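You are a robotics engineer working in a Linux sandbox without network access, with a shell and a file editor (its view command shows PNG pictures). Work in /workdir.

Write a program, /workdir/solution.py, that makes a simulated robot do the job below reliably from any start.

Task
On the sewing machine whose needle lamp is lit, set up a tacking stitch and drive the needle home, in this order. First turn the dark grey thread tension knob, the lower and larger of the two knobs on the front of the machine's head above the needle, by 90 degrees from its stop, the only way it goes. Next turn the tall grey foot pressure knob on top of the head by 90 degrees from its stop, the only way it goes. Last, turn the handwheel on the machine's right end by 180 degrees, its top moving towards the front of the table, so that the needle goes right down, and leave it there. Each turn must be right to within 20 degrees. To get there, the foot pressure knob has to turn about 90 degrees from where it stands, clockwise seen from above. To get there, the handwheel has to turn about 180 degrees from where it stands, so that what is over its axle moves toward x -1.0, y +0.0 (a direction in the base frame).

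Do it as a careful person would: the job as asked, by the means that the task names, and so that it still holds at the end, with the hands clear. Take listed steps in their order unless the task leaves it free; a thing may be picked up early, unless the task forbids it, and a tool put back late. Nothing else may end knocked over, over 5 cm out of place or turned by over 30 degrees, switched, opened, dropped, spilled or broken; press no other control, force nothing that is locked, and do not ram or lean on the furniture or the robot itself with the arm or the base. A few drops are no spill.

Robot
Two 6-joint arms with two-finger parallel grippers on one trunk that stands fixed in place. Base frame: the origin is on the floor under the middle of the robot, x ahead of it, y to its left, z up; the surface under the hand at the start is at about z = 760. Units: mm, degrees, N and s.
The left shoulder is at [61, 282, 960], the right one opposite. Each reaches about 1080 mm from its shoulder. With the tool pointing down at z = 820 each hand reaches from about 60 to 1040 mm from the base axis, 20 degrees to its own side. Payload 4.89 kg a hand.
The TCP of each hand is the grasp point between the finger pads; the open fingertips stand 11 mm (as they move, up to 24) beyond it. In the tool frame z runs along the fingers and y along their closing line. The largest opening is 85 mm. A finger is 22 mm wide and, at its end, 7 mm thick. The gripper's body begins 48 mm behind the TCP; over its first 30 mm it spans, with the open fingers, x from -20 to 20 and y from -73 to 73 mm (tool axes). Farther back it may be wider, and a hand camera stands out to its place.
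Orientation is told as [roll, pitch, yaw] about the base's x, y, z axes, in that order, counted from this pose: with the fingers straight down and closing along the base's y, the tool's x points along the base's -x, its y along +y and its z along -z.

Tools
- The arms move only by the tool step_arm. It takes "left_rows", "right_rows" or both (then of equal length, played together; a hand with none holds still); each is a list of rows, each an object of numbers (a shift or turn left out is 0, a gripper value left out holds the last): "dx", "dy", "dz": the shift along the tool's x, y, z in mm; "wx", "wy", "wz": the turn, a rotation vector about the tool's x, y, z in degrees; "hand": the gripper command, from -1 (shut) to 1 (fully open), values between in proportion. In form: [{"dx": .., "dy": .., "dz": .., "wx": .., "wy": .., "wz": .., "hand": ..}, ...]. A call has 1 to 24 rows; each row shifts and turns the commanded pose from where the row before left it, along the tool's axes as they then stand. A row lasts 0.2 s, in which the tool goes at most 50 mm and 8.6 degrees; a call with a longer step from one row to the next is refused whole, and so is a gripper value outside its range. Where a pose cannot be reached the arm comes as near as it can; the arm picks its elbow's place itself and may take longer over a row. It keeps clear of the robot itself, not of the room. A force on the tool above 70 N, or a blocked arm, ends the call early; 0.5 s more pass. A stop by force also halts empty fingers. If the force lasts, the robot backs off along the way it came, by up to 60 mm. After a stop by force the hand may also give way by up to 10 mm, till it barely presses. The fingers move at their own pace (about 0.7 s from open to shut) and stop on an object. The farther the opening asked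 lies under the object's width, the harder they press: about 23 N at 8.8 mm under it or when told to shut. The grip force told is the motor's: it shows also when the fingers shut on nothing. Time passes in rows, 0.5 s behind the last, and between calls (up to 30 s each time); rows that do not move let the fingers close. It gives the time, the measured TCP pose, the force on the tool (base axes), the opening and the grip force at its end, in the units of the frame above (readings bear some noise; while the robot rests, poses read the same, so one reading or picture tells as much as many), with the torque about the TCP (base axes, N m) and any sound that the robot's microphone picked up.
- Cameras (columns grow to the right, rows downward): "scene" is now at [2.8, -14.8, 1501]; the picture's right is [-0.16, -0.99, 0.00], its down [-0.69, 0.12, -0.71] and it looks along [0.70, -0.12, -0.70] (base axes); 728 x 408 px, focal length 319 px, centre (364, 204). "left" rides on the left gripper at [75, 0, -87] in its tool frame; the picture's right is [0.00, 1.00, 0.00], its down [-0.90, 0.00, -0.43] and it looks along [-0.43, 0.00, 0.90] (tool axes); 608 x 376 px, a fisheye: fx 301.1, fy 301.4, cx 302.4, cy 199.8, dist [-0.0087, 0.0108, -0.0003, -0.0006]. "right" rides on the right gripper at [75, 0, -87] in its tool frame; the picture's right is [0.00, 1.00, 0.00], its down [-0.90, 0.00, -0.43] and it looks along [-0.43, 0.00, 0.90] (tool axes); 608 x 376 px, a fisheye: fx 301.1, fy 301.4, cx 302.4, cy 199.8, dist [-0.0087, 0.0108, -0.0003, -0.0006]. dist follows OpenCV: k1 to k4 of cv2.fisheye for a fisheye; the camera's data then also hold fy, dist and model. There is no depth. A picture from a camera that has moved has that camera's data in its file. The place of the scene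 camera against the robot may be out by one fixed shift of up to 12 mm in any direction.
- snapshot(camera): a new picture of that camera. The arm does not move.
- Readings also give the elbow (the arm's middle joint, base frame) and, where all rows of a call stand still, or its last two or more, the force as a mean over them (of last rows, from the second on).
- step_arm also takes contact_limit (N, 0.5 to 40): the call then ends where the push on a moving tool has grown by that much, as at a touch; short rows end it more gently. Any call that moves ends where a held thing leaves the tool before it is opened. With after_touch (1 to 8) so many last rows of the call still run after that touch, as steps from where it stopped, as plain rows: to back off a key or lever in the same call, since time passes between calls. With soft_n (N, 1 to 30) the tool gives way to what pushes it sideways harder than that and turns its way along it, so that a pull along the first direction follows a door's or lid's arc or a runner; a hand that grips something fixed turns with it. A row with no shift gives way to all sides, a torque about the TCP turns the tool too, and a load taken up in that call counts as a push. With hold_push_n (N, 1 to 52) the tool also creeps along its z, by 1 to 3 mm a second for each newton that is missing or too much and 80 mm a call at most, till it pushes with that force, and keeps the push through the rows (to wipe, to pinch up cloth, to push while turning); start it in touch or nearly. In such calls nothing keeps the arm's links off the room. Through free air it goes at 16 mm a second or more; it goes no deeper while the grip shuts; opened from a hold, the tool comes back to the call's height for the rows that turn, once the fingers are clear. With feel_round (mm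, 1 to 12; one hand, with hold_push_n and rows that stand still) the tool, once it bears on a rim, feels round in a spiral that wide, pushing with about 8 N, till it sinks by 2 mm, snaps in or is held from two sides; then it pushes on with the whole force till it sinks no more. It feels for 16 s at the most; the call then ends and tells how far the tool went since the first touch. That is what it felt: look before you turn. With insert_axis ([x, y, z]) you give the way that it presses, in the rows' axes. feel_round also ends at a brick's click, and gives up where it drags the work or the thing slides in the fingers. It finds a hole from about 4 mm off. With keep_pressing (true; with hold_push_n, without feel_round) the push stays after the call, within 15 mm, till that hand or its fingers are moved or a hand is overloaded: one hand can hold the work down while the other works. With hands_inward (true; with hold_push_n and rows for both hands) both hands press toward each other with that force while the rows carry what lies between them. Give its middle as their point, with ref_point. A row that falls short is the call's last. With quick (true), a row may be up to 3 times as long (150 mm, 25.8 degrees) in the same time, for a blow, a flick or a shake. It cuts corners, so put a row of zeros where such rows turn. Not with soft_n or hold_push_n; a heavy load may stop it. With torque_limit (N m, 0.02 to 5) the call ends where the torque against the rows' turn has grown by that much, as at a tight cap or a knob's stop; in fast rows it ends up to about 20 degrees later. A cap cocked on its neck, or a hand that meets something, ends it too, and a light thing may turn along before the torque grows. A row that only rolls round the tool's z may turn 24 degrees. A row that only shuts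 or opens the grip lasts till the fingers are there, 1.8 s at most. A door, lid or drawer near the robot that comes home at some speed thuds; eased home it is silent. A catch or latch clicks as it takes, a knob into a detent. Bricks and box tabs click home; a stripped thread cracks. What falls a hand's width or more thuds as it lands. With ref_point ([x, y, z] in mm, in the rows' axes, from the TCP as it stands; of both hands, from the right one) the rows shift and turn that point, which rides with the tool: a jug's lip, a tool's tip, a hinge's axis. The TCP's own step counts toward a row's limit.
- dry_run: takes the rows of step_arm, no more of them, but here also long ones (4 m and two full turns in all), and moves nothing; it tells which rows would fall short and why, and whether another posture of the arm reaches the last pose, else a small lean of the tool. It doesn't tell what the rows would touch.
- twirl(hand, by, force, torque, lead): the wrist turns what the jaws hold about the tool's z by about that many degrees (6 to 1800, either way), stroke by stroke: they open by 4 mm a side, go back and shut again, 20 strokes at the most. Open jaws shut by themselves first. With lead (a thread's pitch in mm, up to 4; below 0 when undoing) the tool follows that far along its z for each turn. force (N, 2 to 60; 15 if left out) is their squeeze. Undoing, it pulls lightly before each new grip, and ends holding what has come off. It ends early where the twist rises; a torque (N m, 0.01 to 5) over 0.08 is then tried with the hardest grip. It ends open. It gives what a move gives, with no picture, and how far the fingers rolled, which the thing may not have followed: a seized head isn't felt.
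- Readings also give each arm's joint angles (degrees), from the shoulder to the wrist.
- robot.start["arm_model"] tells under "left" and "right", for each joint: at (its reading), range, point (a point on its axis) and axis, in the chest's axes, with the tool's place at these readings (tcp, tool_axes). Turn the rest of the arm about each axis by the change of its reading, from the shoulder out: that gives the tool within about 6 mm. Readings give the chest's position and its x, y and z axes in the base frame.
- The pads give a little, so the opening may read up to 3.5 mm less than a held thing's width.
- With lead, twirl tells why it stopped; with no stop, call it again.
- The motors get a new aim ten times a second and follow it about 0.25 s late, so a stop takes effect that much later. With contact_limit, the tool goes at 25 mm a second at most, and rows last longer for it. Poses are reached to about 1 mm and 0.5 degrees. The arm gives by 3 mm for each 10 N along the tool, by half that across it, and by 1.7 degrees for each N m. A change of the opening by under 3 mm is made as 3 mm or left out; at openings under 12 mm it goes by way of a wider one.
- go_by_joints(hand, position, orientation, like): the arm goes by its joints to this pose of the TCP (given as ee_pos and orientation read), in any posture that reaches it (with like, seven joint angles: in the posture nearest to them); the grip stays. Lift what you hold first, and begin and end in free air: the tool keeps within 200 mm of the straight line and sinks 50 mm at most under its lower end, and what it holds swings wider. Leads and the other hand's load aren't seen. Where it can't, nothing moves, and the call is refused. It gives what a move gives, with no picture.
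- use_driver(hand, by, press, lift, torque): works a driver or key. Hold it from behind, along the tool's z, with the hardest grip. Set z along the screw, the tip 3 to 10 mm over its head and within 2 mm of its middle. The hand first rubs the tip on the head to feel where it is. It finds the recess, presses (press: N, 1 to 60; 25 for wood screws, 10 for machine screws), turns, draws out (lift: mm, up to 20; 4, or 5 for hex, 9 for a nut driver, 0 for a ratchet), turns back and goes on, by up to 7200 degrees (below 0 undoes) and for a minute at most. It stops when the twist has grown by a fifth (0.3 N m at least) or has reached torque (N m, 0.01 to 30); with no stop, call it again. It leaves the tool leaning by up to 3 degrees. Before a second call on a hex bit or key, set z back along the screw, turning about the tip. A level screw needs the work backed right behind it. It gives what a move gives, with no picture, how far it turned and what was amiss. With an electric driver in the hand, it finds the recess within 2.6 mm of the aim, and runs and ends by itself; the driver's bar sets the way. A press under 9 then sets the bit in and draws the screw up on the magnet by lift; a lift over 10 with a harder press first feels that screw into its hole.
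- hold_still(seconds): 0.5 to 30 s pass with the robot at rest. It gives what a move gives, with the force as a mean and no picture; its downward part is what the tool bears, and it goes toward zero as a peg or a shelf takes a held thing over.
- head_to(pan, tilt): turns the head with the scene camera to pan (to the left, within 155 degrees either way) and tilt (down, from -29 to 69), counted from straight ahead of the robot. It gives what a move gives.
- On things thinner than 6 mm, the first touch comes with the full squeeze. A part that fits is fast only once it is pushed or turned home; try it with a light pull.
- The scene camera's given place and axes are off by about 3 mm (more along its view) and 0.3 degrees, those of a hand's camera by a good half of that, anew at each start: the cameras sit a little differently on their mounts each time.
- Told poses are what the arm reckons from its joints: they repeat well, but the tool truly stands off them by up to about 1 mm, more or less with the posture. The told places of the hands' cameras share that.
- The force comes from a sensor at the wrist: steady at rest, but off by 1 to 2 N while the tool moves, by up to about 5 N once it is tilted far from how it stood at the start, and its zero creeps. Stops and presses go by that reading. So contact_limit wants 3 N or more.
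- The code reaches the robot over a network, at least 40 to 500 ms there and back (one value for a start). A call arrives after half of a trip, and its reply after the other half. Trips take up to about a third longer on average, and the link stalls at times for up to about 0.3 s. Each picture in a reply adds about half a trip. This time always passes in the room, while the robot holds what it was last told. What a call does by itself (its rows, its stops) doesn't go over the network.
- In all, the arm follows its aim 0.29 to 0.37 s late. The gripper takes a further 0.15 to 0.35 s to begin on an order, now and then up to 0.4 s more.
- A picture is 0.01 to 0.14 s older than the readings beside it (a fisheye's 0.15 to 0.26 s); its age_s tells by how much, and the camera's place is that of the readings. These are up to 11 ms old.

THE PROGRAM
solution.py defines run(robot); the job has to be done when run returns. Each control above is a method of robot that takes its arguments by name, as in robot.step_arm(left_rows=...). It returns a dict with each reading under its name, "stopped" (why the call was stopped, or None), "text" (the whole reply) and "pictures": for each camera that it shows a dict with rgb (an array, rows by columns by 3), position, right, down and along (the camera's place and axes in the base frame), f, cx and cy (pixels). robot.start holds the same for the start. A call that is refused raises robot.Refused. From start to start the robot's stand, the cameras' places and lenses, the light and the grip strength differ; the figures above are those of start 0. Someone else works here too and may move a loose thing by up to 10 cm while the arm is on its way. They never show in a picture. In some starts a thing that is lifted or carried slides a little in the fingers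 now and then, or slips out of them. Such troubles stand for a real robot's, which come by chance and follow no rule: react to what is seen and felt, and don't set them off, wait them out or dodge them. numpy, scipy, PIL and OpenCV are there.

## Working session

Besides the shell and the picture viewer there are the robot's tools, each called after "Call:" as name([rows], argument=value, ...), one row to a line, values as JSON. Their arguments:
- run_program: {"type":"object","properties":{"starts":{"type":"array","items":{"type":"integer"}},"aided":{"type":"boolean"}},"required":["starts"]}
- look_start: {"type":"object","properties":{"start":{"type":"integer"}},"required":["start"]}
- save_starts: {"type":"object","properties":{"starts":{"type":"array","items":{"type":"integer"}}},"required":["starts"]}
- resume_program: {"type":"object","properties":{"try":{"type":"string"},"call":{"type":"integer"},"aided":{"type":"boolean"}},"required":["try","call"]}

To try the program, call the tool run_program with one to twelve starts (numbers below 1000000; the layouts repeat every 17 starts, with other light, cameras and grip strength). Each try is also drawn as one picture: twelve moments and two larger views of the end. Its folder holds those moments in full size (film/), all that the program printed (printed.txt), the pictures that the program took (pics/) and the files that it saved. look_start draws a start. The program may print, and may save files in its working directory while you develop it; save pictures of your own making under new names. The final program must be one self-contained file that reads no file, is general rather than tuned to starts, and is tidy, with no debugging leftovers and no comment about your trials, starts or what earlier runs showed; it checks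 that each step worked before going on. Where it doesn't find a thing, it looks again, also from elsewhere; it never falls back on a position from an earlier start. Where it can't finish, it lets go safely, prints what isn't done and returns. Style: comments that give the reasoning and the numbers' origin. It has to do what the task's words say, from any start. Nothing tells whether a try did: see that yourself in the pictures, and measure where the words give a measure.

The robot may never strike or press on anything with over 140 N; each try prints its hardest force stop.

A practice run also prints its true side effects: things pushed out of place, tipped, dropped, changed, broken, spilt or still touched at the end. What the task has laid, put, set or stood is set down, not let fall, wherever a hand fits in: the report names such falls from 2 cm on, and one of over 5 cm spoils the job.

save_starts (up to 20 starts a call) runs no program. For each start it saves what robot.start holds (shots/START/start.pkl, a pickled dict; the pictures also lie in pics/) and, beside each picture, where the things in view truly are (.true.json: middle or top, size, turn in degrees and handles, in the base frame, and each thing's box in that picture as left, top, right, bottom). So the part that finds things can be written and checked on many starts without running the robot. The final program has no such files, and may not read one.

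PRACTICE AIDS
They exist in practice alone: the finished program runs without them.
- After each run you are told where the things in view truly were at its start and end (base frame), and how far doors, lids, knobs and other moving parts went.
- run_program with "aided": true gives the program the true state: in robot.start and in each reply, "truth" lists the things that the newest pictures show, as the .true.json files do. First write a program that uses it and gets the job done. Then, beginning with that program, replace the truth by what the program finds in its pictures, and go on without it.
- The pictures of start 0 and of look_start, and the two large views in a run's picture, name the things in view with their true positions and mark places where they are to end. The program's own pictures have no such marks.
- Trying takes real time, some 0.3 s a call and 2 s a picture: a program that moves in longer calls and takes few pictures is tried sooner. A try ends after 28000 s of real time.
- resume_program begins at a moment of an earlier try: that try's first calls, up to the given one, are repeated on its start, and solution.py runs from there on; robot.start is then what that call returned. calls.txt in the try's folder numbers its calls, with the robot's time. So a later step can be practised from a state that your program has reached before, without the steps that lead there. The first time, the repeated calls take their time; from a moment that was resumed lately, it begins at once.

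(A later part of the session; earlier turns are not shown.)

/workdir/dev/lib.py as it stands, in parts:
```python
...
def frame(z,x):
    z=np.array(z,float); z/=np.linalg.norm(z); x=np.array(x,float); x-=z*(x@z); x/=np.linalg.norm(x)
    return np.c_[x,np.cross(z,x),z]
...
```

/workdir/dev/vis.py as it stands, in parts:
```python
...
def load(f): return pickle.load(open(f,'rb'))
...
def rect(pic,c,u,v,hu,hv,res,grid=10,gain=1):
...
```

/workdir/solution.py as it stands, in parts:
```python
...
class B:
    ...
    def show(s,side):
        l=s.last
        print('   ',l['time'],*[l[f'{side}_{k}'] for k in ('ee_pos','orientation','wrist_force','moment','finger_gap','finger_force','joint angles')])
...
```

Call:
run_program(starts=[2,7], aided=true)

```text
start 2: the program ran to its end; ended at 17 s after 16 calls; force stops 0; side effects: none; picture: runs/006_start2/film.png
truly, at the start (base frame, mm): thread tension knob middle [656.0, 253.0, 845.0], turned to 0.0 degrees (shut 0.0, open 180.0); foot pressure knob middle [736.0, 288.0, 997.0], turned to 0.0 degrees (shut 0.0, open 180.0); handwheel middle [715.0, -142.0, 910.0], turned to 0.0 degrees (shut 0.0, open 360.0); power switch middle [651.0, -58.0, 936.0], turned to 14.0 degrees (shut -14.0, open 14.0)
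truly, at the end (base frame, mm): thread tension knob middle [656.0, 253.0, 845.0], turned to 0.0 degrees (shut 0.0, open 180.0); foot pressure knob middle [736.0, 288.0, 997.0], turned to 0.0 degrees (shut 0.0, open 180.0); handwheel middle [715.0, -142.0, 910.0], turned to 0.0 degrees (shut 0.0, open 360.0); feather trim middle [631.0, 281.0, 762.0], its own corners [[506.0, 266.0, 761.0], [751.0, 269.0, 763.0], [747.0, 298.0, 762.0], [508.0, 296.0, 761.0]], 100% lying open; take-up lever middle [683.0, 279.0, 929.0], turned to 0.0 degrees (shut -35.0, open 55.0); pre-tension knob middle [661.0, 214.0, 948.0], turned to 90.0 degrees (shut 0.0, open 180.0); needle bar middle [722.0, 283.0, 825.0], slid to 0.0 (shut -1.0, open 32.0); presser foot middle [734.0, 284.0, 792.0], slid to -0.0 (shut 0.0, open 10.0); feather trim middle [651.0, 132.0, 762.0], its own corners [[615.0, 172.0, 763.0], [608.0, 35.0, 761.0], [746.0, 145.0, 763.0], [738.0, 154.0, 763.0]], 100% lying open; bobbin slide plate middle [708.0, 342.0, 761.0], slid to 0.0 (shut 0.0, open 56.0); sew button middle [651.0, 5.0, 936.0], slid to -0.0 (shut 0.0, open 3.0); stitch length dial middle [653.0, -30.0, 858.0], turned to 0.0 degrees (shut -90.0, open 90.0); needle lamp button middle [652.0, -24.0, 936.0], slid to -0.0 (shut 0.0, open 3.0); reverse lever middle [631.0, -50.0, 816.0], turned to -0.0 degrees (shut 0.0, open 24.0); winder spindle middle [715.0, 0.0, 985.0], turned to 0.0 degrees (shut 0.0, open 360.0); power switch middle [651.0, -58.0, 936.0], turned to 14.0 degrees (shut -14.0, open 14.0)
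truly, parts that move: thread tension knob turns from 0 (shut) to 180 (open) degrees: 0 at the start, 0 to 0 on the way, 0 at the end; foot pressure knob turns from 0 (shut) to 180 (open) degrees: 0 at the start, 0 to 0 on the way, 0 at the end; handwheel turns from 0 (shut) to 360 (open) degrees: 0 at the start, 0 to 0 on the way, 0 at the end; power switch turns from -14 (shut) to 14 (open) degrees: 14 at the start, 14 to 14 on the way, 14 at the end; pre-tension knob turns from 0 (shut) to 180 (open) degrees: 90 at the start, 90 to 90 on the way, 90 at the end; sew button slides from 0 (shut) to 3 (open) mm: -0 at the start, -0 to -0 on the way, -0 at the end; winder spindle turns from 0 (shut) to 360 (open) degrees: 0 at the start, 0 to 0 on the way, 0 at the end; bobbin winder latch turns from 0 (shut) to 26 (open) degrees: 0 at the start, 0 to 0 on the way, 0 at the end
-- joints stopped None pics []
    4.7 [467.8, 233.0, 1175.2] [0.1, 60.0, -179.8] [1.5, -1.9, 1.4] [0.15, 0.35, 0.29] 85.1 0.1 [14.0, -14.0, 0.0, 102.6, -32.2, -102.2, 7.2]
-- move stopped None pics []
    6.7 [517.1, 223.1, 995.3] [0.4, 65.1, -179.7] [0.9, -2.6, 1.3] [0.17, 0.33, 0.38] 85.1 0.0 [13.8, -2.4, 0.0, 122.6, 4.7, -102.4, 6.0]
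-- move stopped None pics []
    8.8 [518.6, 62.8, 993.4] [-0.7, 64.6, 179.4] [1.3, -1.7, 1.3] [0.09, 0.34, 0.27] 85.1 0.0 [38.1, 15.9, 0.0, 102.4, -2.8, -124.1, 18.3]
-- move stopped None pics []
    10.8 [578.6, -16.9, 906.1] [158.4, 89.7, -21.6] [1.2, -2.6, 1.6] [-0.01, 0.35, 0.45] 85.1 0.0 [42.6, 35.6, 0.0, 104.6, 50.5, -132.6, -0.2]
-- move stopped None pics []
    12.3 [577.7, 53.5, 904.7] [155.6, 89.7, -24.6] [1.1, -2.8, 1.9] [-0.01, 0.38, 0.47] 85.1 0.1 [36.0, 30.4, 0.0, 115.1, 55.8, -125.8, -0.1]
-- move stopped None pics []
    13.9 [587.5, 133.0, 904.9] [-42.7, 89.6, 137.1] [0.8, -3.2, 2.1] [0.0, 0.41, 0.54] 85.1 0.1 [25.7, 25.5, 0.0, 124.0, 59.2, -115.5, -0.1]
-- move stopped None pics []
    15.5 [587.8, 213.2, 905.3] [49.0, 89.8, -130.5] [0.6, -2.5, 2.2] [0.01, 0.44, 0.47] 85.1 0.1 [13.9, 21.1, 0.0, 132.4, 63.3, -104.3, 0.2]
-- move stopped None pics []
    16.9 [588.2, 252.4, 844.3] [176.3, 89.7, -3.7] [1.0, -2.8, 2.2] [0.0, 0.44, 0.48] 85.1 0.1 [6.4, 30.7, 0.0, 136.7, 77.7, -96.4, 0.0]

start 7: the program ran to its end; ended at 16 s after 16 calls; force stops 0; side effects: none; picture: runs/006_start7/film.png
truly, at the start (base frame, mm): thread tension knob middle [556.0, 253.0, 845.0], turned to 0.0 degrees (shut 0.0, open 180.0); foot pressure knob middle [636.0, 288.0, 997.0], turned to 0.0 degrees (shut 0.0, open 180.0); handwheel middle [615.0, -142.0, 910.0], turned to 0.0 degrees (shut 0.0, open 360.0); pre-tension knob middle [561.0, 214.0, 948.0], turned to 90.0 degrees (shut 0.0, open 180.0); winder spindle middle [615.0, 0.0, 985.0], turned to 0.0 degrees (shut 0.0, open 360.0); bobbin winder latch middle [619.0, -30.0, 993.0], turned to 0.0 degrees (shut 0.0, open 26.0); sew button middle [551.0, 5.0, 936.0], slid to -0.0 (shut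 0.0, open 3.0); power switch middle [551.0, -58.0, 936.0], turned to 14.0 degrees (shut -14.0, open 14.0)
truly, at the end (base frame, mm): thread tension knob middle [556.0, 253.0, 845.0], turned to 0.0 degrees (shut 0.0, open 180.0); foot pressure knob middle [636.0, 288.0, 997.0], turned to 0.0 degrees (shut 0.0, open 180.0); handwheel middle [615.0, -142.0, 910.0], turned to 0.0 degrees (shut 0.0, open 360.0); feather trim middle [531.0, 281.0, 762.0], its own corners [[406.0, 266.0, 761.0], [651.0, 270.0, 763.0], [647.0, 298.0, 762.0], [408.0, 296.0, 761.0]], 100% lying open; take-up lever middle [583.0, 279.0, 929.0], turned to 0.0 degrees (shut -35.0, open 55.0); pre-tension knob middle [561.0, 214.0, 948.0], turned to 90.0 degrees (shut 0.0, open 180.0); needle bar middle [622.0, 284.0, 825.0], slid to 0.0 (shut -1.0, open 32.0); feather trim middle [551.0, 132.0, 762.0], its own corners [[515.0, 172.0, 763.0], [508.0, 35.0, 761.0], [646.0, 145.0, 763.0], [638.0, 154.0, 763.0]], 100% lying open; presser foot middle [634.0, 284.0, 792.0], slid to -0.0 (shut 0.0, open 10.0); bobbin slide plate middle [608.0, 342.0, 761.0], slid to 0.0 (shut 0.0, open 56.0); sew button middle [551.0, 5.0, 936.0], slid to -0.0 (shut 0.0, open 3.0); stitch length dial middle [553.0, -30.0, 858.0], turned to 0.0 degrees (shut -90.0, open 90.0); needle lamp button middle [552.0, -24.0, 936.0], slid to -0.0 (shut 0.0, open 3.0); reverse lever middle [531.0, -50.0, 816.0], turned to -0.0 degrees (shut 0.0, open 24.0); winder spindle middle [615.0, 0.0, 985.0], turned to 0.0 degrees (shut 0.0, open 360.0); power switch middle [551.0, -58.0, 936.0], turned to 14.0 degrees (shut -14.0, open 14.0)
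truly, parts that move: thread tension knob turns from 0 (shut) to 180 (open) degrees: 0 at the start, 0 to 0 on the way, 0 at the end; foot pressure knob turns from 0 (shut) to 180 (open) degrees: 0 at the start, 0 to 0 on the way, 0 at the end; handwheel turns from 0 (shut) to 360 (open) degrees: 0 at the start, 0 to 0 on the way, 0 at the end; pre-tension knob turns from 0 (shut) to 180 (open) degrees: 90 at the start, 90 to 90 on the way, 90 at the end; winder spindle turns from 0 (shut) to 360 (open) degrees: 0 at the start, 0 to 0 on the way, 0 at the end; bobbin winder latch turns from 0 (shut) to 26 (open) degrees: 0 at the start, 0 to 0 on the way, 0 at the end; sew button slides from 0 (shut) to 3 (open) mm: -0 at the start, -0 to -0 on the way, -0 at the end; power switch turns from -14 (shut) to 14 (open) degrees: 14 at the start, 14 to 14 on the way, 14 at the end
-- joints stopped None pics []
    4.8 [367.8, 233.4, 1175.2] [0.1, 60.0, 180.0] [-0.6, 0.4, -0.5] [0.11, -0.08, 0.1] 85.2 0.0 [22.7, -24.3, 0.0, 109.4, -36.9, -109.4, 11.8]
-- move stopped None pics []
    6.8 [417.5, 223.0, 995.1] [-0.6, 64.9, 179.7] [-0.7, 0.6, 0.0] [0.11, 0.0, 0.08] 85.2 0.1 [21.6, -13.3, 0.0, 131.7, 1.6, -109.8, 9.4]
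-- move stopped None pics []
    8.7 [418.6, 62.8, 994.9] [0.1, 65.0, -180.0] [-0.5, 0.9, -0.5] [0.08, -0.04, 0.04] 85.2 0.1 [48.2, 10.6, 0.0, 109.8, -4.6, -132.4, 25.3]
-- move stopped None pics []
    10.4 [477.0, -17.2, 906.3] [113.6, 89.8, -66.4] [-0.9, 1.3, -0.4] [0.17, -0.01, -0.01] 85.2 0.0 [51.6, 31.3, 0.0, 112.7, 54.2, -141.7, 0.1]
-- move stopped None pics []
    11.7 [478.8, 52.3, 904.3] [117.6, 89.7, -62.7] [-1.1, 0.8, -0.2] [0.18, 0.0, 0.08] 85.2 0.1 [45.1, 26.0, 0.0, 123.7, 59.8, -134.8, 0.1]
-- move stopped None pics []
    13.2 [487.8, 133.8, 905.4] [-82.2, 89.8, 98.0] [-0.8, 0.5, -0.2] [0.18, 0.0, 0.12] 85.2 0.0 [34.1, 20.0, 0.0, 134.4, 64.4, -124.3, -0.2]
-- move stopped None pics []
    14.5 [487.7, 212.8, 905.2] [-74.5, 89.8, 105.3] [-0.9, 0.5, -0.2] [0.18, 0.0, 0.12] 85.2 0.0 [19.2, 14.2, 0.0, 145.0, 69.1, -109.0, -0.2]
-- move stopped None pics []
    15.8 [488.0, 252.6, 845.5] [82.1, 89.8, -98.0] [-0.6, 1.1, 0.0] [0.18, 0.03, 0.03] 85.2 0.0 [9.6, 27.4, 0.0, 150.3, 87.7, -99.5, 0.3]
```

```bash
cd /workdir; cat > t3.py <<'E'
import sys; sys.path.insert(0,'dev')
from vis import *
# depth of each planar landmark by comparing rectified views
for d,T in (('runs/006_start2/',np.array([648,253,845.])),('runs/006_start7/',np.array([548,253,845.]))):
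    for nm,a,b,c,u,v,hu,hv,n in (('panel','p1','p2',[10,-278,100],[0,-1,0],[0,0,-1],45,22,0),('plate','p3','p4',[35,-135,98],[0,-1,0],[0,0,-1],55,22,0),('top','s1','s2',[70,10,128],[0,-1,0],[-1,0,0],25,20,2)):
        A,B=load(d+a+'.pkl'),load(d+b+'.pkl'); best=[]
        for w in np.arange(-15,15,0.5):
            cc=T+c; cc[n]+=w
            x=rect(A,cc,u,v,hu,hv,0.5,0).astype(float).ravel(); y=rect(B,cc,u,v,hu,hv,0.5,0).astype(float).ravel()
            best.append((np.corrcoef(x,y)[0,1],c[n]+w))
        print(d,nm,max(best))
d='runs/006_start2/'; T=np.array([648,253,845.])
r1=rect(load(d+'p1.pkl'),T+[10,-280,100],[0,-1,0],[0,0,-1],70,45,0.2,10,1.3)
r2=rect(load(d+'p3.pkl'),T+[35,-140,100],[0,-1,0],[0,0,-1],80,45,0.2,10,1.3)
d='runs/002_start1/'; T=np.array([548,253,845.])
r3=rect(load(d+'foot_a.pkl'),T+[70,0,128],[0,1,0],[1,0,0],70,50,0.2,10,1)
r4=np.pad(cv2.resize(load('runs/006_start2/s2.pkl')['rgb'][:,:,::-1],(801,496)),((0,5),(0,0),(0,0)))
cv2.imwrite('/tmp/a.png',np.vstack([np.hstack([r1,r2]),np.hstack([r3,r4])]))
E
python3 t3.py
```

```text
runs/006_start2/ panel (np.float64(0.8706999687078955), np.float64(8.0))
runs/006_start2/ plate (np.float64(0.8847396582975111), np.float64(28.0))
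runs/006_start2/ top (np.float64(0.9590295222874862), np.float64(125.0))
runs/006_start7/ panel (np.float64(0.8327261810665889), np.float64(10.5))
runs/006_start7/ plate (np.float64(0.9391398426441827), np.float64(27.0))
runs/006_start7/ top (np.float64(0.7430121622921335), np.float64(127.5))
```

View /tmp/a.png

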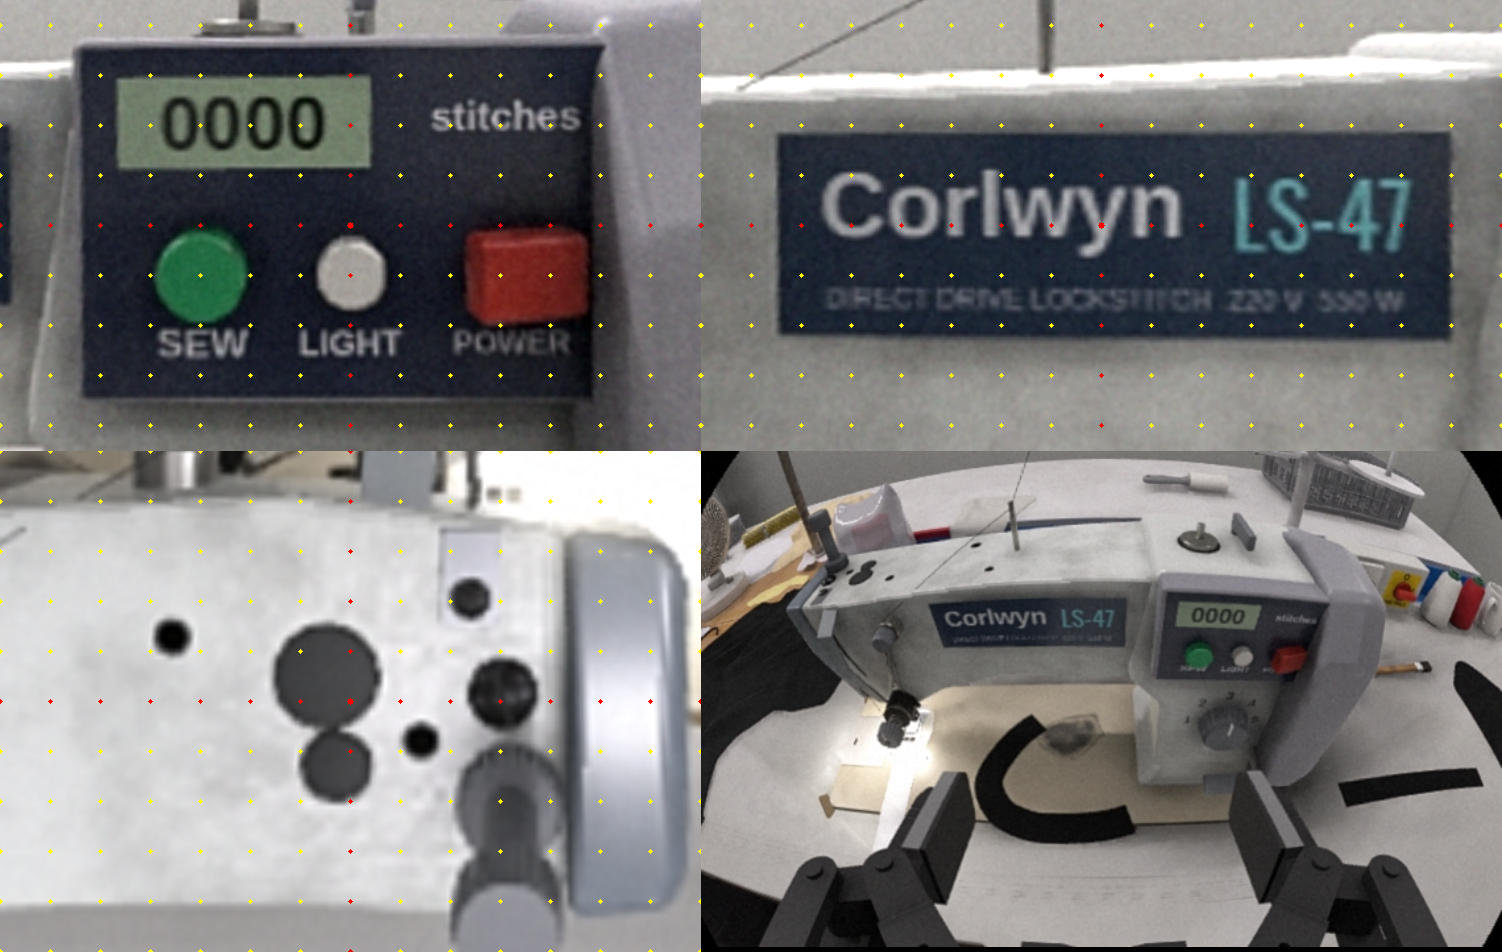

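```bash
cd /workdir; cat > dev/part1.py <<'E'
"""Set up a tacking stitch on the sewing machine whose needle lamp is lit.

The left hand turns the thread tension knob and the foot pressure knob by 90
degrees each; then the right hand turns the handwheel by 180 degrees.

The program knows what the machine looks like, not where it stands. Flat marks
on the machine are drawn from their measured sizes and slid through space till
they agree with the pictures: roughly with the head's camera, then with a hand's
camera, and once more from close by before each control is touched.

Units: mm, degrees, N, N m.
"""
import warnings
from collections import namedtuple

import cv2
import numpy as np
from scipy.ndimage import map_coordinates
from scipy.signal import fftconvolve
from scipy.spatial.transform import Rotation


class Failed(Exception):
    """A step can't be carried on with."""


# ---------------------------------------------------------------- the machine
# Machine frame: the origin is the middle of the tension knob's face; x runs from
# the front to the back, y towards the needle's end, z up. Sizes and colours are
# measured on the machine, in pictures rectified onto each part's plane.

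X, Y, Z = np.eye(3)
TABLE_Z = 760                            # the table's height, as the task gives it
TENSION = np.array([0.0, 0.0, 0.0])      # middle of the tension knob's face
FOOT = np.array([88.0, 35.0, 181.0])     # middle of the foot pressure knob's top
WHEEL = np.array([67.0, -407.0, 65.0])   # middle of the handwheel's face
BED_Z = -85                              # the bed lies flush with the table
SLOT_RADII = (17.7, 25.7, 33.7)          # the wheel has four groups of three slots
SLOT_WIDTH = 3.6

# A mark is flat: one of its half sizes is 0. Its layers (shape, RGB) are painted
# in their order, about its centre; what no layer covers is not compared.
Mark = namedtuple("Mark", "centre half layers")


def box(centre, half):
    return lambda p: np.all(np.abs(p - centre) <= half, axis=-1)


def disc(centre, diameter):
    return lambda p: np.linalg.norm(p - centre, axis=-1) <= diameter / 2


def ring(radius, width):
    return lambda p: np.abs(np.linalg.norm(p, axis=-1) - radius) <= width / 2


PANEL = Mark((9, -275, 100), (0, 60, 44), [
    (box((0, 0, 0), (0, 60, 44)), (125, 124, 126)),        # casing
    (box((0, 0, 0), (0, 51, 35)), (36, 36, 50)),           # panel
    (box((0, 18, 20.5), (0, 25, 9)), (100, 120, 88)),      # stitch counter
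    (disc((0, 27, -10), 18), (35, 115, 62)),               # sew button
    (disc((0, -2, -10), 14), (150, 148, 145)),             # lamp button
    (box((0, -36, -10), (0, 11, 9)), (125, 30, 28)),       # power switch
])
NAME_PLATE = Mark((27.5, -140, 100), (0, 74, 27), [
    (box((0, 0, 0), (0, 74, 27)), (125, 126, 124)),        # casing
    (box((0, 0, 0), (0, 65, 19.5)), (35, 42, 58)),         # plate
    (box((0, 20, 4), (0, 35, 6)), (85, 88, 98)),           # maker's name
    (box((0, -41, 3), (0, 17, 7)), (50, 80, 90)),          # type
])
TOP_PLUGS = Mark((68, 0, 125), (26, 44, 0), [
    (box((0, -8, 0), (26, 34, 0)), (220, 220, 220)),       # top of the head
    (disc((-1, 34, 0), 19), (220, 220, 220)),
    (disc((-4.5, -2, 0), 21), (65, 65, 65)),               # rubber plugs
    (disc((13.5, -0.5, 0), 14), (65, 65, 65)),
    (disc((8.5, 17, 0), 7), (15, 15, 15)),                 # oil holes
    (disc((-12.5, -33, 0), 7.5), (15, 15, 15)),
    (disc((-1, 34, 0), 14), (30, 30, 30)),                 # needle bar's cap
])
TENSION_FACE = Mark(TENSION, (0, 9, 9), [
    (disc((0, 0, 0), 17), (78, 79, 85)),
    (disc((0, 0, 0), 5.2), (40, 38, 36)),                  # the stud's end
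])
# The slots are drawn as whole rings, so that the mark fits at any turn of the wheel.
WHEEL_FACE = Mark(WHEEL, (39, 0, 39), [
    (disc((0, 0, 0), 78), (55, 55, 55)),
    *[(ring(radius, SLOT_WIDTH), (20, 20, 20)) for radius in SLOT_RADII],
])


def turned(axis, degrees):
    return Rotation.from_rotvec(np.asarray(axis) * degrees, degrees=True).as_matrix()


def wrapped(angle, period=360):
    return (angle + period / 2) % period - period / 2


class Place:
    """Where the machine stands: its frame's origin and its turn about the vertical."""

    def __init__(self, origin, yaw):
        self.origin = np.asarray(origin, float)
        self.yaw = yaw
        self.axes = turned(Z, yaw)

    def point(self, p):
        return self.origin + np.asarray(p, float) @ self.axes.T


# --------------------------------------------------------------------- seeing

def project(picture, points):
    """Columns and rows at which the picture shows these points of the base frame."""
    rays = points - picture["position"]
    x, y, z = (rays @ picture[axis] for axis in ("right", "down", "along"))
    if picture.get("model") == "fisheye":
        r = np.hypot(x, y) + 1e-9
        angle = np.arctan2(r, z)
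        scale = angle * np.polyval([*picture["dist"][::-1], 1], angle ** 2) / r
    else:
        scale = 1 / np.maximum(z, 1e-3)
    return (picture["cx"] + picture["f"] * x * scale,
            picture["cy"] + picture.get("fy", picture["f"]) * y * scale)


def opponent(rgb):
    """Brightness, red against green and yellow against blue."""
    return np.asarray(rgb, np.float32) @ np.float32(
        [[1 / 3, 1 / 3, 1 / 3], [0.7, -0.7, 0], [0.25, 0.25, -0.5]]).T


def sample(picture, points, grain, channels=(0, 1, 2)):
    """Opponent colours at the points, channel first, smoothed for samples `grain` apart."""
    distance = np.linalg.norm(points.reshape(-1, 3).mean(0) - picture["position"])
    blur = max(0.3, 0.35 * grain * picture["f"] / distance)
    image = cv2.GaussianBlur(opponent(picture["rgb"]), (0, 0), blur)
    columns, rows = project(picture, points)
    return np.stack([map_coordinates(image[..., c], [rows, columns], order=1) for c in channels])


def grid(counts, step):
    """Points `step` apart, so many to each side of 0 along x, y and z."""
    ticks = [step * np.arange(-n, n + 1.0) for n in counts]
    return np.stack(np.meshgrid(*ticks, indexing="ij"), axis=-1)


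def paint(mark, step):
    """The mark in cells of `step`: colours, channel first, and how much each cell counts."""
    points = grid(np.round(np.divide(mark.half, step)), step)
    flat = np.sign(mark.half)
    total, weight = np.zeros(points.shape), np.zeros(points.shape[:3])
    for shift in grid(flat, step / 3).reshape(-1, 3):    # 3 x 3 samples soften the edges
        colour, covered = np.zeros(points.shape), np.zeros(points.shape[:3], bool)
        for shape, rgb in mark.layers:
            inside = shape(points + shift)
            colour[inside] = rgb
            covered |= inside
        total += colour
        weight += covered
    colours = opponent(total / np.maximum(weight, 1)[..., None])
    return np.moveaxis(colours, -1, 0), weight / weight.sum()


def likeness(picture, mark, place, counts, step):
    """Normalised correlation of mark and picture, for each shift of a grid about `place`.

    Being normalised, it doesn't depend on the light or the camera's colour cast.
    """
    colours, weight = paint(mark, step)
    colours = colours - (colours * weight).sum(axis=(1, 2, 3), keepdims=True)
    wider = counts + np.array(weight.shape) // 2
    seen = sample(picture, place.point(mark.centre + grid(wider, step)), step).astype(float)

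    def slide(values, kernel):
        return fftconvolve(values, kernel[::-1, ::-1, ::-1], mode="valid")

    shared = sum(slide(s, c * weight) for s, c in zip(seen, colours))
    spread = slide((seen ** 2).sum(0), weight) - sum(slide(s, weight) ** 2 for s in seen)
    noise = 3.0    # grey levels: keeps the grain of a blank surface from scoring
    return shared / np.sqrt((np.maximum(spread, 0) + noise ** 2) * (colours ** 2 * weight).sum())


def best_places(pictures, marks, place, reach, step, turns=(0,)):
    """For each of `turns`, (score, place) of the best fit within `reach` of `place`."""
    counts = np.round(np.broadcast_to(reach, 3) / step).astype(int)
    middle = np.mean([mark.centre for mark in marks], axis=0)
    for turn in turns:
        # Turning about the marks' middle keeps them where they were.
        yaw = place.yaw + turn
        tried = Place(place.point(middle) - turned(Z, yaw) @ middle, yaw)
        scores = np.mean([likeness(picture, mark, tried, counts, step)
                          for picture in pictures for mark in marks], axis=0)
        cell = np.unravel_index(scores.argmax(), scores.shape)
        yield scores[cell], Place(tried.point((cell - counts) * step), yaw)


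def fit(pictures, marks, place, *passes):
    """Narrow the machine's place down in passes of (reach, step[, turns]): (score, place)."""
    for search in passes:
        score, place = max(best_places(pictures, marks, place, *search), key=lambda found: found[0])
    return score, place
E
cat > t4.py <<'E'
import sys,time,pickle,json; sys.path.insert(0,'dev')
from part1 import *
np.set_printoptions(suppress=True, precision=1, linewidth=160)
for i in map(int,sys.argv[1:]):
    s=pickle.load(open(f'shots/{i}/start.pkl','rb')); pic=s['pictures']['scene']
    T=[np.array(t['pivot'])-[12,0,0] for t in json.load(open(f'shots/{i}/pics/000_scene.true.json'))['things'] if t['name']=='thread tension knob'][0]
    t0=time.time()
    sc,pl=fit([pic],[PANEL,NAME_PLATE],Place([675,250,845],0),((350,550,8),8,(-24,-12,0,12,24)),((24,24,12),3,range(-8,9,2)))
    t1=time.time()-t0
    # runner-up away from the truth
    cnt=np.round(np.array((350,550,8))/8).astype(int); p0=Place([675,250,845],0)
    v=np.mean([likeness(pic,m,p0,cnt,8) for m in (PANEL,NAME_PLATE)],0)
    far=np.linalg.norm(p0.point(grid(cnt,8))-T,axis=-1)>120
    g=lambda c,h: sample(pic,pl.point(np.add(c,grid(h,5))),5,(0,))
    lamp=g((60,40,-85),(8,8,0)); 
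    bed=g((-60,-150,-85),(4,16,0))
    print(i,round(sc,2),round(v.max(),2),round(v[far].max(),2),pl.origin-T,pl.yaw,round(t1,1),'lamp',np.percentile(lamp,[50,80]),np.percentile(bed,[50,80]))
E
python3 t4.py $(seq 0 16)
```

```text
0 0.83 0.87 0.53 [-9.  0.  9.] 0 1.1 lamp [254.1 254.8] [175.7 183. ]
1 0.82 0.84 0.53 [-10.  -6.   1.] 0 1.0 lamp [245.4 250. ] [142.1 148.5]
2 0.83 0.84 0.49 [-4. -3.  4.] 0 1.0 lamp [251.  252.1] [161.8 168.7]
3 0.84 0.88 0.44 [0. 5. 3.] 0 1.0 lamp [253.3 254.6] [172.1 180.3]
4 0.8 0.82 0.55 [-10.6   0.8   9. ] -2 1.0 lamp [252.3 254. ] [160.9 168.9]
5 0.84 0.87 0.44 [-4.  5. 12.] 0 1.0 lamp [236.7 240.2] [138.9 145.1]
6 0.82 0.86 0.51 [11.4  8.2 -1. ] -2 0.8 lamp [244.1 246. ] [153.2 162.3]
7 0.81 0.8 0.58 [0. 0. 2.] 0 0.9 lamp [249.3 250.3] [160.7 170.9]
8 0.83 0.86 0.49 [-8.  0.  3.] 0 0.9 lamp [249.8 251.6] [159.7 167.8]
9 0.85 0.88 0.49 [16.  5. -5.] 0 0.9 lamp [252.9 254.3] [161.4 168.7]
10 0.83 0.82 0.52 [-10.   8.   9.] 0 1.0 lamp [253.4 254.8] [169.  175.6]
11 0.83 0.83 0.55 [-11.   8.  14.] 0 0.9 lamp [229.3 230.3] [148.1 155.6]
12 0.83 0.87 0.41 [0. 5. 3.] 0 1.0 lamp [206.6 210.3] [118.4 124. ]
13 0.82 0.77 0.46 [-15.  -3.  11.] 0 0.9 lamp [254.  254.8] [166.7 175.1]
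14 0.82 0.84 0.5 [-4.  8.  4.] 0 1.0 lamp [240.7 242. ] [155.4 163. ]
15 0.84 0.88 0.52 [-16.   5.   3.] 0 1.0 lamp [252.8 254.1] [162.  171.2]
16 0.85 0.84 0.49 [ 1.2 10.8 14. ] -2 1.0 lamp [250.6 253.8] [164.1 171.1]
```

Call:
save_starts(starts=[17,18,19,20,21,22,23,24,25,26,27,28,29,30,31,32,33,34,35,36])

```text
shots/17: start.pkl, pics/000_scene.true.json, pics/000_right.true.json, pics/000_left.true.json
shots/18: start.pkl, pics/000_scene.true.json, pics/000_right.true.json, pics/000_left.true.json
shots/19: start.pkl, pics/000_scene.true.json, pics/000_right.true.json, pics/000_left.true.json
shots/20: start.pkl, pics/000_scene.true.json, pics/000_right.true.json, pics/000_left.true.json
shots/21: start.pkl, pics/000_scene.true.json, pics/000_right.true.json, pics/000_left.true.json
shots/22: start.pkl, pics/000_scene.true.json, pics/000_right.true.json, pics/000_left.true.json
shots/23: start.pkl, pics/000_scene.true.json, pics/000_right.true.json, pics/000_left.true.json
shots/24: start.pkl, pics/000_scene.true.json, pics/000_right.true.json, pics/000_left.true.json
shots/25: start.pkl, pics/000_scene.true.json, pics/000_right.true.json, pics/000_left.true.json
shots/26: start.pkl, pics/000_scene.true.json, pics/000_right.true.json, pics/000_left.true.json
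shots/27: start.pkl, pics/000_scene.true.json, pics/000_right.true.json, pics/000_left.true.json
shots/28: start.pkl, pics/000_scene.true.json, pics/000_right.true.json, pics/000_left.true.json
shots/29: start.pkl, pics/000_scene.true.json, pics/000_right.true.json, pics/000_left.true.json
shots/30: start.pkl, pics/000_scene.true.json, pics/000_right.true.json, pics/000_left.true.json
shots/31: start.pkl, pics/000_scene.true.json, pics/000_right.true.json, pics/000_left.true.json
shots/32: start.pkl, pics/000_scene.true.json, pics/000_right.true.json, pics/000_left.true.json
shots/33: start.pkl, pics/000_scene.true.json, pics/000_right.true.json, pics/000_left.true.json
shots/34: start.pkl, pics/000_scene.true.json, pics/000_right.true.json, pics/000_left.true.json
shots/35: start.pkl, pics/000_scene.true.json, pics/000_right.true.json, pics/000_left.true.json
shots/36: start.pkl, pics/000_scene.true.json, pics/000_right.true.json, pics/000_left.true.json
```

```bash
cd /workdir; python3 t4.py $(seq 17 36)
cat > t5.py <<'E'
import sys,time,pickle,json; sys.path.insert(0,'dev')
from part1 import *
from vis import load
np.set_printoptions(suppress=True, precision=1, linewidth=160)
for d,T in (('runs/006_start2/',np.array([648,253,845.])),('runs/006_start7/',np.array([548,253,845.]))):
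    pics=[load(d+n+'.pkl') for n in ('s1','s2')]
    t0=time.time()
    sc,pl=fit(pics,[PANEL,NAME_PLATE,TOP_PLUGS],Place(T+[12,-9,10],3),(40,4,range(-6,7,3)),(6,1.5,np.arange(-2,2.1,.5)))
    print(round(sc,2),pl.origin-T,pl.yaw,time.time()-t0)
    for m in (PANEL,NAME_PLATE,TOP_PLUGS):
        sc,pl=fit(pics,[m],Place(T,0),(8,1)); print('   ',round(sc,2),pl.origin-T)
for d,T,m,ns in (('runs/002_start1/',[548,253,845.],TENSION_FACE,('ten_d','ten_e')),('runs/004_start0/',[648,253,845.],TENSION_FACE,('t0','t3')),('runs/004_start0/',[648,253,845.],TOP_PLUGS,('f0','f3')),('runs/002_start1/',[548,253,845.],TOP_PLUGS,('foot_a','foot_b')),('runs/003_start0/',[648,253,845.],WHEEL_FACE,('wh_90','wh_-90')),('runs/002_start1/',[548,253,845.],WHEEL_FACE,('wh_b','wh_c'))):
    t0=time.time()
    sc,pl=fit([load(d+n+'.pkl') for n in ns],[m],Place(np.add(T,[3,-4,2]),0),(15,1),(2,0.5)); print(ns,round(sc,2),pl.origin-T,time.time()-t0)
E
python3 t5.py
```

```text
17 0.84 0.85 0.44 [-4.  0.  4.] 0 1.0 lamp [245.7 246.9] [155.3 163.5]
18 0.82 0.74 0.51 [-5.  8.  1.] 0 0.9 lamp [250.8 252.6] [158.2 166.6]
19 0.84 0.85 0.48 [-3.  0.  6.] 0 1.0 lamp [253.1 254.3] [172.6 181.2]
20 0.81 0.82 0.55 [10.  5. -2.] 0 0.9 lamp [250.3 251.9] [161.8 170.5]
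21 0.83 0.8 0.57 [8. 0. 4.] 0 0.9 lamp [253.1 254.6] [161.7 172.4]
22 0.83 0.84 0.43 [ 2.  5. -2.] 0 0.9 lamp [244.3 246.2] [150.8 159.1]
23 0.83 0.88 0.43 [-8.  8. -5.] 0 0.8 lamp [253.4 254.6] [182.5 192.4]
24 0.81 0.85 0.57 [ 1. 10.  6.] 0 0.9 lamp [253.4 254.8] [158.6 166.3]
25 0.86 0.85 0.41 [8. 2. 3.] 0 0.9 lamp [246.5 248.3] [156.5 165. ]
26 0.81 0.87 0.48 [0. 5. 3.] 0 0.9 lamp [207.7 208.6] [137.2 144.3]
27 0.81 0.77 0.4 [-7. -8.  1.] 0 0.9 lamp [233.3 234.8] [145.7 152.3]
28 0.84 0.87 0.51 [-10.   8.   5.] 0 0.9 lamp [252.5 254.2] [154.6 163.3]
29 0.84 0.83 0.47 [ 8. 10.  3.] 0 0.8 lamp [250.2 252.8] [160.7 168.8]
30 0.83 0.87 0.58 [-7. -3.  6.] 0 0.9 lamp [243.7 244.9] [157.3 166.1]
31 0.83 0.89 0.47 [3. 5. 8.] 0 0.9 lamp [249.5 250.4] [162.  170.8]
32 0.83 0.87 0.46 [-4.  5.  4.] 0 0.9 lamp [250.8 252.3] [160.8 170.4]
33 0.8 0.87 0.41 [-12.   5.   4.] 0 0.9 lamp [253.6 254.4] [167.5 176.2]
34 0.84 0.87 0.44 [12.  5. -6.] 0 1.0 lamp [237.1 239.3] [160.6 169.1]
35 0.79 0.86 0.54 [-3.  0.  2.] 0 0.9 lamp [246.1 247.9] [154.6 163.2]
36 0.86 0.85 0.44 [10.  0. -4.] 0 0.9 lamp [240.6 242.5] [160.  168.3]
0.76 [ 2.5 -2.7  1. ] -1.5 2.086794853210449
    0.67 [-8. -1.  5.]
    0.79 [ 1. -2. -1.]
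    0.83 [ 5. -4.  0.]
0.74 [0.5 3.4 3.5] -2.0 1.6832561492919922
    0.65 [-8.  2.  3.]
    0.74 [-1.  3.  0.]
    0.79 [2. 2. 2.]
('ten_d', 'ten_e') 0.6 [-1.   0.5  0.5] 0.06852984428405762
('t0', 't3') 0.58 [ 1.  1. -1.] 0.06091451644897461
('f0', 'f3') 0.74 [ 1.5 -3.5 -4.5] 0.6636531352996826
('foot_a', 'foot_b') 0.89 [ 1.5 -3.   1.5] 0.6337857246398926
('wh_90', 'wh_-90') 0.62 [1.  1.5 0.5] 0.7520709037780762
('wh_b', 'wh_c') 0.61 [ 0.  -0.5  0.5] 0.7270338535308838
```

```bash
cd /workdir; python3 - <<'E'
s=open('dev/part1.py').read()
s=s.replace('''NAME_PLATE = Mark(''','''# The panel's buttons stand out of its plane; for fine work its flat counter serves.
COUNTER = Mark((9, -257, 120.5), (0, 30, 13), [
    (box((0, 0, 0), (0, 30, 13)), (36, 36, 50)),           # panel
    (box((0, 0, 0), (0, 25, 9)), (110, 130, 95)),          # display
    (box((0, 0, 0), (0, 16, 5)), (72, 85, 62)),            # digits
])
NAME_PLATE = Mark(''')
open('dev/part1.py','w').write(s)
E
cat > dev/part2.py <<'E'


def around(pictures, control, place, radii):
    """Brightness on circles about a control's axis: a row a radius, a column a degree."""
    spokes = np.array([turned(control.axis, angle) @ control.side for angle in range(360)])
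    points = place.point(control.centre + np.multiply.outer(radii, spokes))
    return np.mean([sample(picture, points, 0.5, [0])[0] for picture in pictures], axis=0)


def pointer_angle(pictures, place):
    """Where the white line on the tension knob's face points, or None if it doesn't show."""
    profile = around(pictures, TENSION_KNOB, place, np.arange(4.5, 8.1, 0.5)).mean(0)
    # The line is narrow: it is brighter than the face 25 degrees to both sides of it.
    ridge = profile - np.maximum(np.roll(profile, 25), np.roll(profile, -25))
    ridge = gaussian_filter1d(ridge, 4, mode="wrap")
    return float(ridge.argmax()) if ridge.max() > 0.08 * np.median(profile) else None


def slot_angle(pictures, place):
    """The turn of the handwheel's slots, which repeat every 90 degrees, or None."""
    # The slots are set against the metal between them, so that a finger or a
    # shadow, which covers both, counts for nothing.
    slots = around(pictures, HANDWHEEL, place, SLOT_RADII[1:]).mean(0)
    metal = around(pictures, HANDWHEEL, place, np.subtract(SLOT_RADII[1:], 4)).mean(0)
    wave = np.mean((metal - slots) * np.exp(4j * np.radians(np.arange(360))))
    return np.degrees(np.angle(wave)) / 4 if abs(wave) > 0.06 * metal.mean() else None


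def lamp_is_lit(picture, place):
    """The lamp makes the bed by the needle about half as bright again as the rest of it."""
    by_needle, elsewhere = (
        np.median(sample(picture, place.point(centre + grid(counts, 5)), 5, [0]))
        for centre, counts in (((60, 40, BED_Z), (8, 8, 0)), ((-60, -150, BED_Z), (4, 16, 0))))
    return by_needle > 1.2 * elsewhere


def spot_machine(picture):
    """The lit machine's place to about 20 mm from one picture of the head's camera, or None."""
    # All of the table top within the arms' reach, the machine facing the robot more or less.
    table = Place((675, 250, TABLE_Z - BED_Z), 0)
    marks = [PANEL, NAME_PLATE]
    rough = best_places([picture], marks, table, (350, 550, 8), 8, range(-24, 25, 12))
    for _, place in sorted(rough, key=lambda found: -found[0]):
        score, place = fit([picture], marks, place, ((24, 24, 12), 3, range(-8, 9, 2)))
        # The machine scores about 0.8, the likest other things up to 0.6.
        if score > 0.68 and lamp_is_lit(picture, place):
            return place
    return None


# --------------------------------------------------------------------- moving

HAND_DOWN = np.diag([-1.0, 1.0, -1.0])    # the tool's axes at orientation [0, 0, 0]
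MAX_ROWS = 24
MAX_GAP = 85


def tool_axes(along, camera_side):
    """Tool axes with the fingers along one direction and the camera towards the other."""
    y = np.cross(along, camera_side)
    y /= np.linalg.norm(y)
    return np.column_stack([np.cross(y, along), y, along])


class Arm:
    """One arm, with its latest readings."""

    def __init__(self, robot, side):
        self.robot, self.side, self.reply = robot, side, robot.start

    def read(self, name):
        return self.reply[f"{self.side}_{name}"]

    def pose(self):
        turn = Rotation.from_euler("xyz", self.read("orientation"), degrees=True)
        return np.array(self.read("ee_pos")), turn.as_matrix() @ HAND_DOWN

    def picture(self):
        return self.robot.snapshot(camera=self.side)["pictures"][self.side]

    def play(self, rows, gap=None, **options):
        """Play rows, with the fingers going to `gap`. Returns why they stopped early, or None."""
        if gap is not None:
            rows = [{**row, "hand": 2 * gap / MAX_GAP - 1} for row in rows]
        for first in range(0, len(rows), MAX_ROWS):
            part = {f"{self.side}_rows": rows[first:first + MAX_ROWS]}
            self.reply = self.robot.step_arm(**part, **options)
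            if self.reply["stopped"]:
                break
        return self.reply["stopped"]

    def move(self, position, axes, stride=35, **options):
        """Go along a straight line, `stride` mm and 8 degrees a row at most."""
        here, now = self.pose()
        shift = position - here
        turn = Rotation.from_matrix(now.T @ axes).as_rotvec(degrees=True)
        count = int(max(np.linalg.norm(shift) / stride, np.linalg.norm(turn) / 8)) + 1
        rows = []
        for _ in range(count):
            values = np.concatenate([now.T @ shift, turn]) / count
            rows.append(dict(zip(("dx", "dy", "dz", "wx", "wy", "wz"), values.tolist())))
            now = now @ turned(turn, 1 / count)
        return self.play(rows, **options)

    def is_at(self, position, axes):
        here, now = self.pose()
        askew = np.degrees(Rotation.from_matrix(now.T @ axes).magnitude())
        return np.linalg.norm(position - here) < 3 and askew < 2

    def travel(self, position, axes, **options):
        """Move through free air, and make sure of having arrived."""
        for _ in range(3):
            stopped = self.move(position, axes, **options)
            if stopped:
                raise Failed(f"the {self.side} arm was held up on its way ({stopped})")
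            if self.is_at(position, axes):
                return
        raise Failed(f"the {self.side} arm can't reach {np.round(position)}")

    def change_posture(self, position, axes, posture):
        """Go by the joints to a pose high over the table, in the given posture."""
        with warnings.catch_warnings():
            warnings.simplefilter("ignore")    # at a pitch of 90 any of the equal triples will do
            angles = Rotation.from_matrix(axes @ HAND_DOWN).as_euler("xyz", degrees=True)
        for higher in (0, 40, 80):
            try:
                self.reply = self.robot.go_by_joints(
                    hand=self.side, position=(position + higher * Z).tolist(),
                    orientation=angles.tolist(), like=list(posture))
            except self.robot.Refused:
                continue
            if self.reply["stopped"]:
                raise Failed(f"the {self.side} arm was held up on its way ({self.reply['stopped']})")
            if self.read("joint angles")[5] * posture[5] > 0:    # the wrist is bent the right way
                return
        raise Failed(f"the {self.side} arm can't take the posture that it needs")

    def roll(self, angle, stride, **options):
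        """Turn about the fingers' axis. Returns how far the hand went, and why it stopped."""
        before = self.pose()[1]
        count = int(abs(angle) / stride) + 1
        stopped = self.play([{"wz": float(angle / count)}] * count, **options)
        return Rotation.from_matrix(before.T @ self.pose()[1]).as_rotvec(degrees=True)[2], stopped

    def let_go(self):
        """Open the fingers by 20 mm without moving, then draw them 35 mm straight back."""
        self.play([{}], gap=min(self.read("finger_gap") + 20, MAX_GAP))
        position, axes = self.pose()
        self.travel(position - 35 * axes[:, 2], axes, stride=12)


# ------------------------------------------------------------------- the controls

class Control(namedtuple("Control", "name centre axis side goal mark least_score "
                                    "gap view lair posture")):
    """A thing to turn; directions and points are in the machine's frame.

    axis: the way the fingers point at it; turns count clockwise looking along it.
    side: where the hand's camera is at a roll of 0. goal: the turn asked for.
    mark, least_score: what it is found by. gap: the fingers' opening on the way to it.
    view: where the hand stands to look at it, from its centre.
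    lair: where the hand changes its posture, from its centre. posture: the joints there.
    """

    def hand_pose(self, place, offset, roll=0):
        axes = turned(self.axis, roll) @ tool_axes(self.axis, self.side)
        return place.point(self.centre + offset), place.axes @ axes


TENSION_KNOB = Control(
    name="thread tension knob", centre=TENSION, axis=X, side=Z, goal=90,
    mark=TENSION_FACE, least_score=0.4, gap=44, view=(-50, 0, 15),
    lair=(-170, -20, 300), posture=(10, -10, 0, 105, 0, -100, 0))
FOOT_KNOB = Control(
    name="foot pressure knob", centre=FOOT, axis=-Z, side=-X, goal=90,
    mark=TOP_PLUGS, least_score=0.6, gap=38, view=(-30, -15, 55),
    lair=(-220, 0, 150), posture=(0, -10, 0, 95, 85, 90, 0))
HANDWHEEL = Control(
    name="handwheel", centre=WHEEL, axis=Y, side=Z, goal=-180,
    mark=WHEEL_FACE, least_score=0.45, gap=58, view=(0, -60, 0),
    lair=(-100, -150, 220), posture=(-25, 20, 0, 90, 20, 25, 0))

GOOD_ENOUGH = 6      # a turn further off than this is corrected
TOLERANCE = 20       # what the task allows


def find_machine(robot, left, right):
    """Find the lit machine with the head's camera, looking round if it doesn't show at once."""
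    place = spot_machine(robot.start["pictures"]["scene"])
    if place:
        return place
    for arm, outwards in ((left, 1), (right, -1)):    # the hands may be hiding it
        position, axes = arm.pose()
        arm.move(np.array([350, outwards * 450, position[2]]), axes)
    for pan, tilt in ((10, 40), (-20, 40), (40, 40), (10, 55)):
        robot.head_to(pan=pan, tilt=tilt)
        place = spot_machine(robot.snapshot(camera="scene")["pictures"]["scene"])
        if place:
            return place
    raise Failed("no sewing machine with a lit needle lamp is to be seen")


def survey(arm, place):
    """Fix the machine's place to a few mm and a degree with the left hand's camera."""
    axes = place.axes @ tool_axes(turned(Y, 25) @ X, Z)
    for stands in (((-130, -190, 150), (-130, -30, 150)), ((-150, -160, 200), (-150, 10, 200))):
        pictures = []
        for stand in stands:
            arm.travel(place.point(stand), axes)
            pictures.append(arm.picture())
        score, found = fit(pictures, [COUNTER, NAME_PLATE, TOP_PLUGS], place,
                           (40, 3, range(-6, 7, 3)), (4, 1, np.arange(-2, 2.1, 0.5)))
        if score > 0.55:
            return found
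    raise Failed("the hand's camera doesn't find the machine where the head's camera saw it")


def look_closely(arm, control, place):
    """Find a control from close by. Returns the machine's place by it, and the pictures."""
    for farther, reach in ((0, 10), (40, 25), (15, 15)):
        pictures = []
        for roll in np.sign(control.goal) * np.array([90, -90]):
            offset = control.view - farther * control.axis
            arm.travel(*control.hand_pose(place, offset, roll), gap=control.gap)
            pictures.append(arm.picture())
        score, found = fit(pictures, [control.mark], place, (reach, 1), (1.5, 0.25))
        if score > control.least_score:
            return found, pictures
    raise Failed(f"the {control.name} isn't to be seen")


def twist_knob(arm, knob, place, width, depth, angle):
    """Grip a knob `depth` deep, turn it, let go. Returns the turn felt, and if it met a stop."""
    tips = 23.5
    roll = -angle / 2
    grip = (depth - tips) * knob.axis
    arm.travel(*knob.hand_pose(place, grip - 25 * knob.axis, roll), gap=knob.gap)
    went, blocked = 0, False
    if not arm.move(*knob.hand_pose(place, grip, roll), stride=4, contact_limit=6):
        arm.play([{}], gap=0)
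        if abs(arm.read("finger_gap") - width) < 4:
            went, blocked = arm.roll(angle, 4, torque_limit=0.15)
            if abs(arm.read("finger_gap") - width) >= 4:
                raise Failed(f"the {knob.name} slipped from the fingers")
    arm.let_go()
    return went, bool(blocked)


def set_tension(arm, place):
    knob = TENSION_KNOB
    place, pictures = look_closely(arm, knob, place)
    at_stop = pointer_angle(pictures, place)
    goal, gone = knob.goal, 0
    for _ in range(4):
        went, blocked = twist_knob(arm, knob, place, 23, 12, goal - gone)
        place, pictures = look_closely(arm, knob, place)
        pointer = pointer_angle(pictures, place)
        gone = gone + went if None in (pointer, at_stop) else wrapped(pointer - at_stop)
        print(f"{knob.name}: {gone:.0f} degrees")
        if abs(goal - gone) < GOOD_ENOUGH:
            break
        if blocked and abs(gone) < GOOD_ENOUGH:
            goal = -goal
    return goal - gone


def set_foot_pressure(arm, place):
    knob = FOOT_KNOB
    gone = 0
    for _ in range(3):
        place, _ = look_closely(arm, knob, place)
        went, blocked = twist_knob(arm, knob, place, 17, 16, knob.goal - gone)
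        gone += went
        print(f"{knob.name}: {gone:.0f} degrees")
        if abs(knob.goal - gone) < GOOD_ENOUGH:
            break
    return knob.goal - gone


def lower_needle(arm, place):
    wheel = HANDWHEEL
    place, pictures = look_closely(arm, wheel, place)
    at_top = slot_angle(pictures, place)

    def measured(pictures, expected):
        angle = slot_angle(pictures, place)
        if None in (angle, at_top):
            raise Failed("the handwheel's slots aren't to be seen")
        return expected + wrapped(angle - at_top - expected, 90)

    gone = 0
    for push in (15, 20, 25):
        angle = wheel.goal - gone
        tips = 19
        arm.travel(*wheel.hand_pose(place, -(tips + 12) * wheel.axis, -angle / 2), gap=wheel.gap)
        if arm.move(*wheel.hand_pose(place, -(tips - 8) * wheel.axis, -angle / 2), stride=2, contact_limit=4):
            arm.play([{}] * 3, hold_push_n=push, keep_pressing=True)
            strokes = int(np.ceil(abs(angle) / 30))
            for _ in range(strokes):
                went, stopped = arm.roll(angle / strokes, 5.5, hold_push_n=push, keep_pressing=True)
                gone = measured([arm.picture()], gone + went)
                print('   stroke', went, gone)
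                if stopped:
                    break
        arm.let_go()
        place, pictures = look_closely(arm, wheel, place)
        gone = measured(pictures, gone)
        print(f"{wheel.name}: {gone:.0f} degrees")
        if abs(wheel.goal - gone) < GOOD_ENOUGH:
            break
    return wheel.goal - gone


def run(robot):
    left, right = Arm(robot, "left"), Arm(robot, "right")
    place = find_machine(robot, left, right)
    print('coarse', place.origin, place.yaw)
    right.change_posture(*HANDWHEEL.hand_pose(place, HANDWHEEL.lair), HANDWHEEL.posture)
    left.change_posture(*TENSION_KNOB.hand_pose(place, TENSION_KNOB.lair), TENSION_KNOB.posture)
    place = survey(left, place)
    print('survey', place.origin, place.yaw)
    for arm, control, step in ((left, TENSION_KNOB, set_tension), (left, FOOT_KNOB, set_foot_pressure), (right, HANDWHEEL, lower_needle)):
        if control is FOOT_KNOB:
            arm.change_posture(*control.hand_pose(place, control.lair), control.posture)
        arm.travel(*control.hand_pose(place, control.view - 40 * control.axis))
        step(arm, place)
        arm.travel(*control.hand_pose(place, control.view - 40 * control.axis))
        arm.travel(*control.hand_pose(place, control.lair))
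E
sed -i 's/from scipy.ndimage import map_coordinates/from scipy.ndimage import gaussian_filter1d, map_coordinates/' dev/part1.py
cat > dev/tail.py <<'E'


# ---- development only
import pickle as _pk
np.set_printoptions(suppress=True, precision=1, linewidth=160)
_n=[0]
_fit=fit
def fit(pictures,marks,place,*passes):
    sc,pl=_fit(pictures,marks,place,*passes)
    _n[0]+=1
    print('  FIT',_n[0],len(marks),marks[0].centre,round(float(sc),2),pl.origin,pl.yaw)
    _pk.dump((pictures,pl.origin,pl.yaw),open(f'fit{_n[0]:02d}.pkl','wb'))
    return sc,pl
_play=Arm.play
def _p(self,rows,gap=None,**o):
    r=_play(self,rows,gap,**o)
    if o or r or len(rows)==1: print('     play',self.reply['time'],len(rows),gap,o,str(r)[:70],*[self.read(k) for k in ('ee_pos','wrist_force','moment','finger_gap','finger_force')])
    return r
Arm.play=_p
E
cat dev/part1.py dev/part2.py dev/tail.py > solution.py; python3 -c "import solution"
```

```text
(no output)
```

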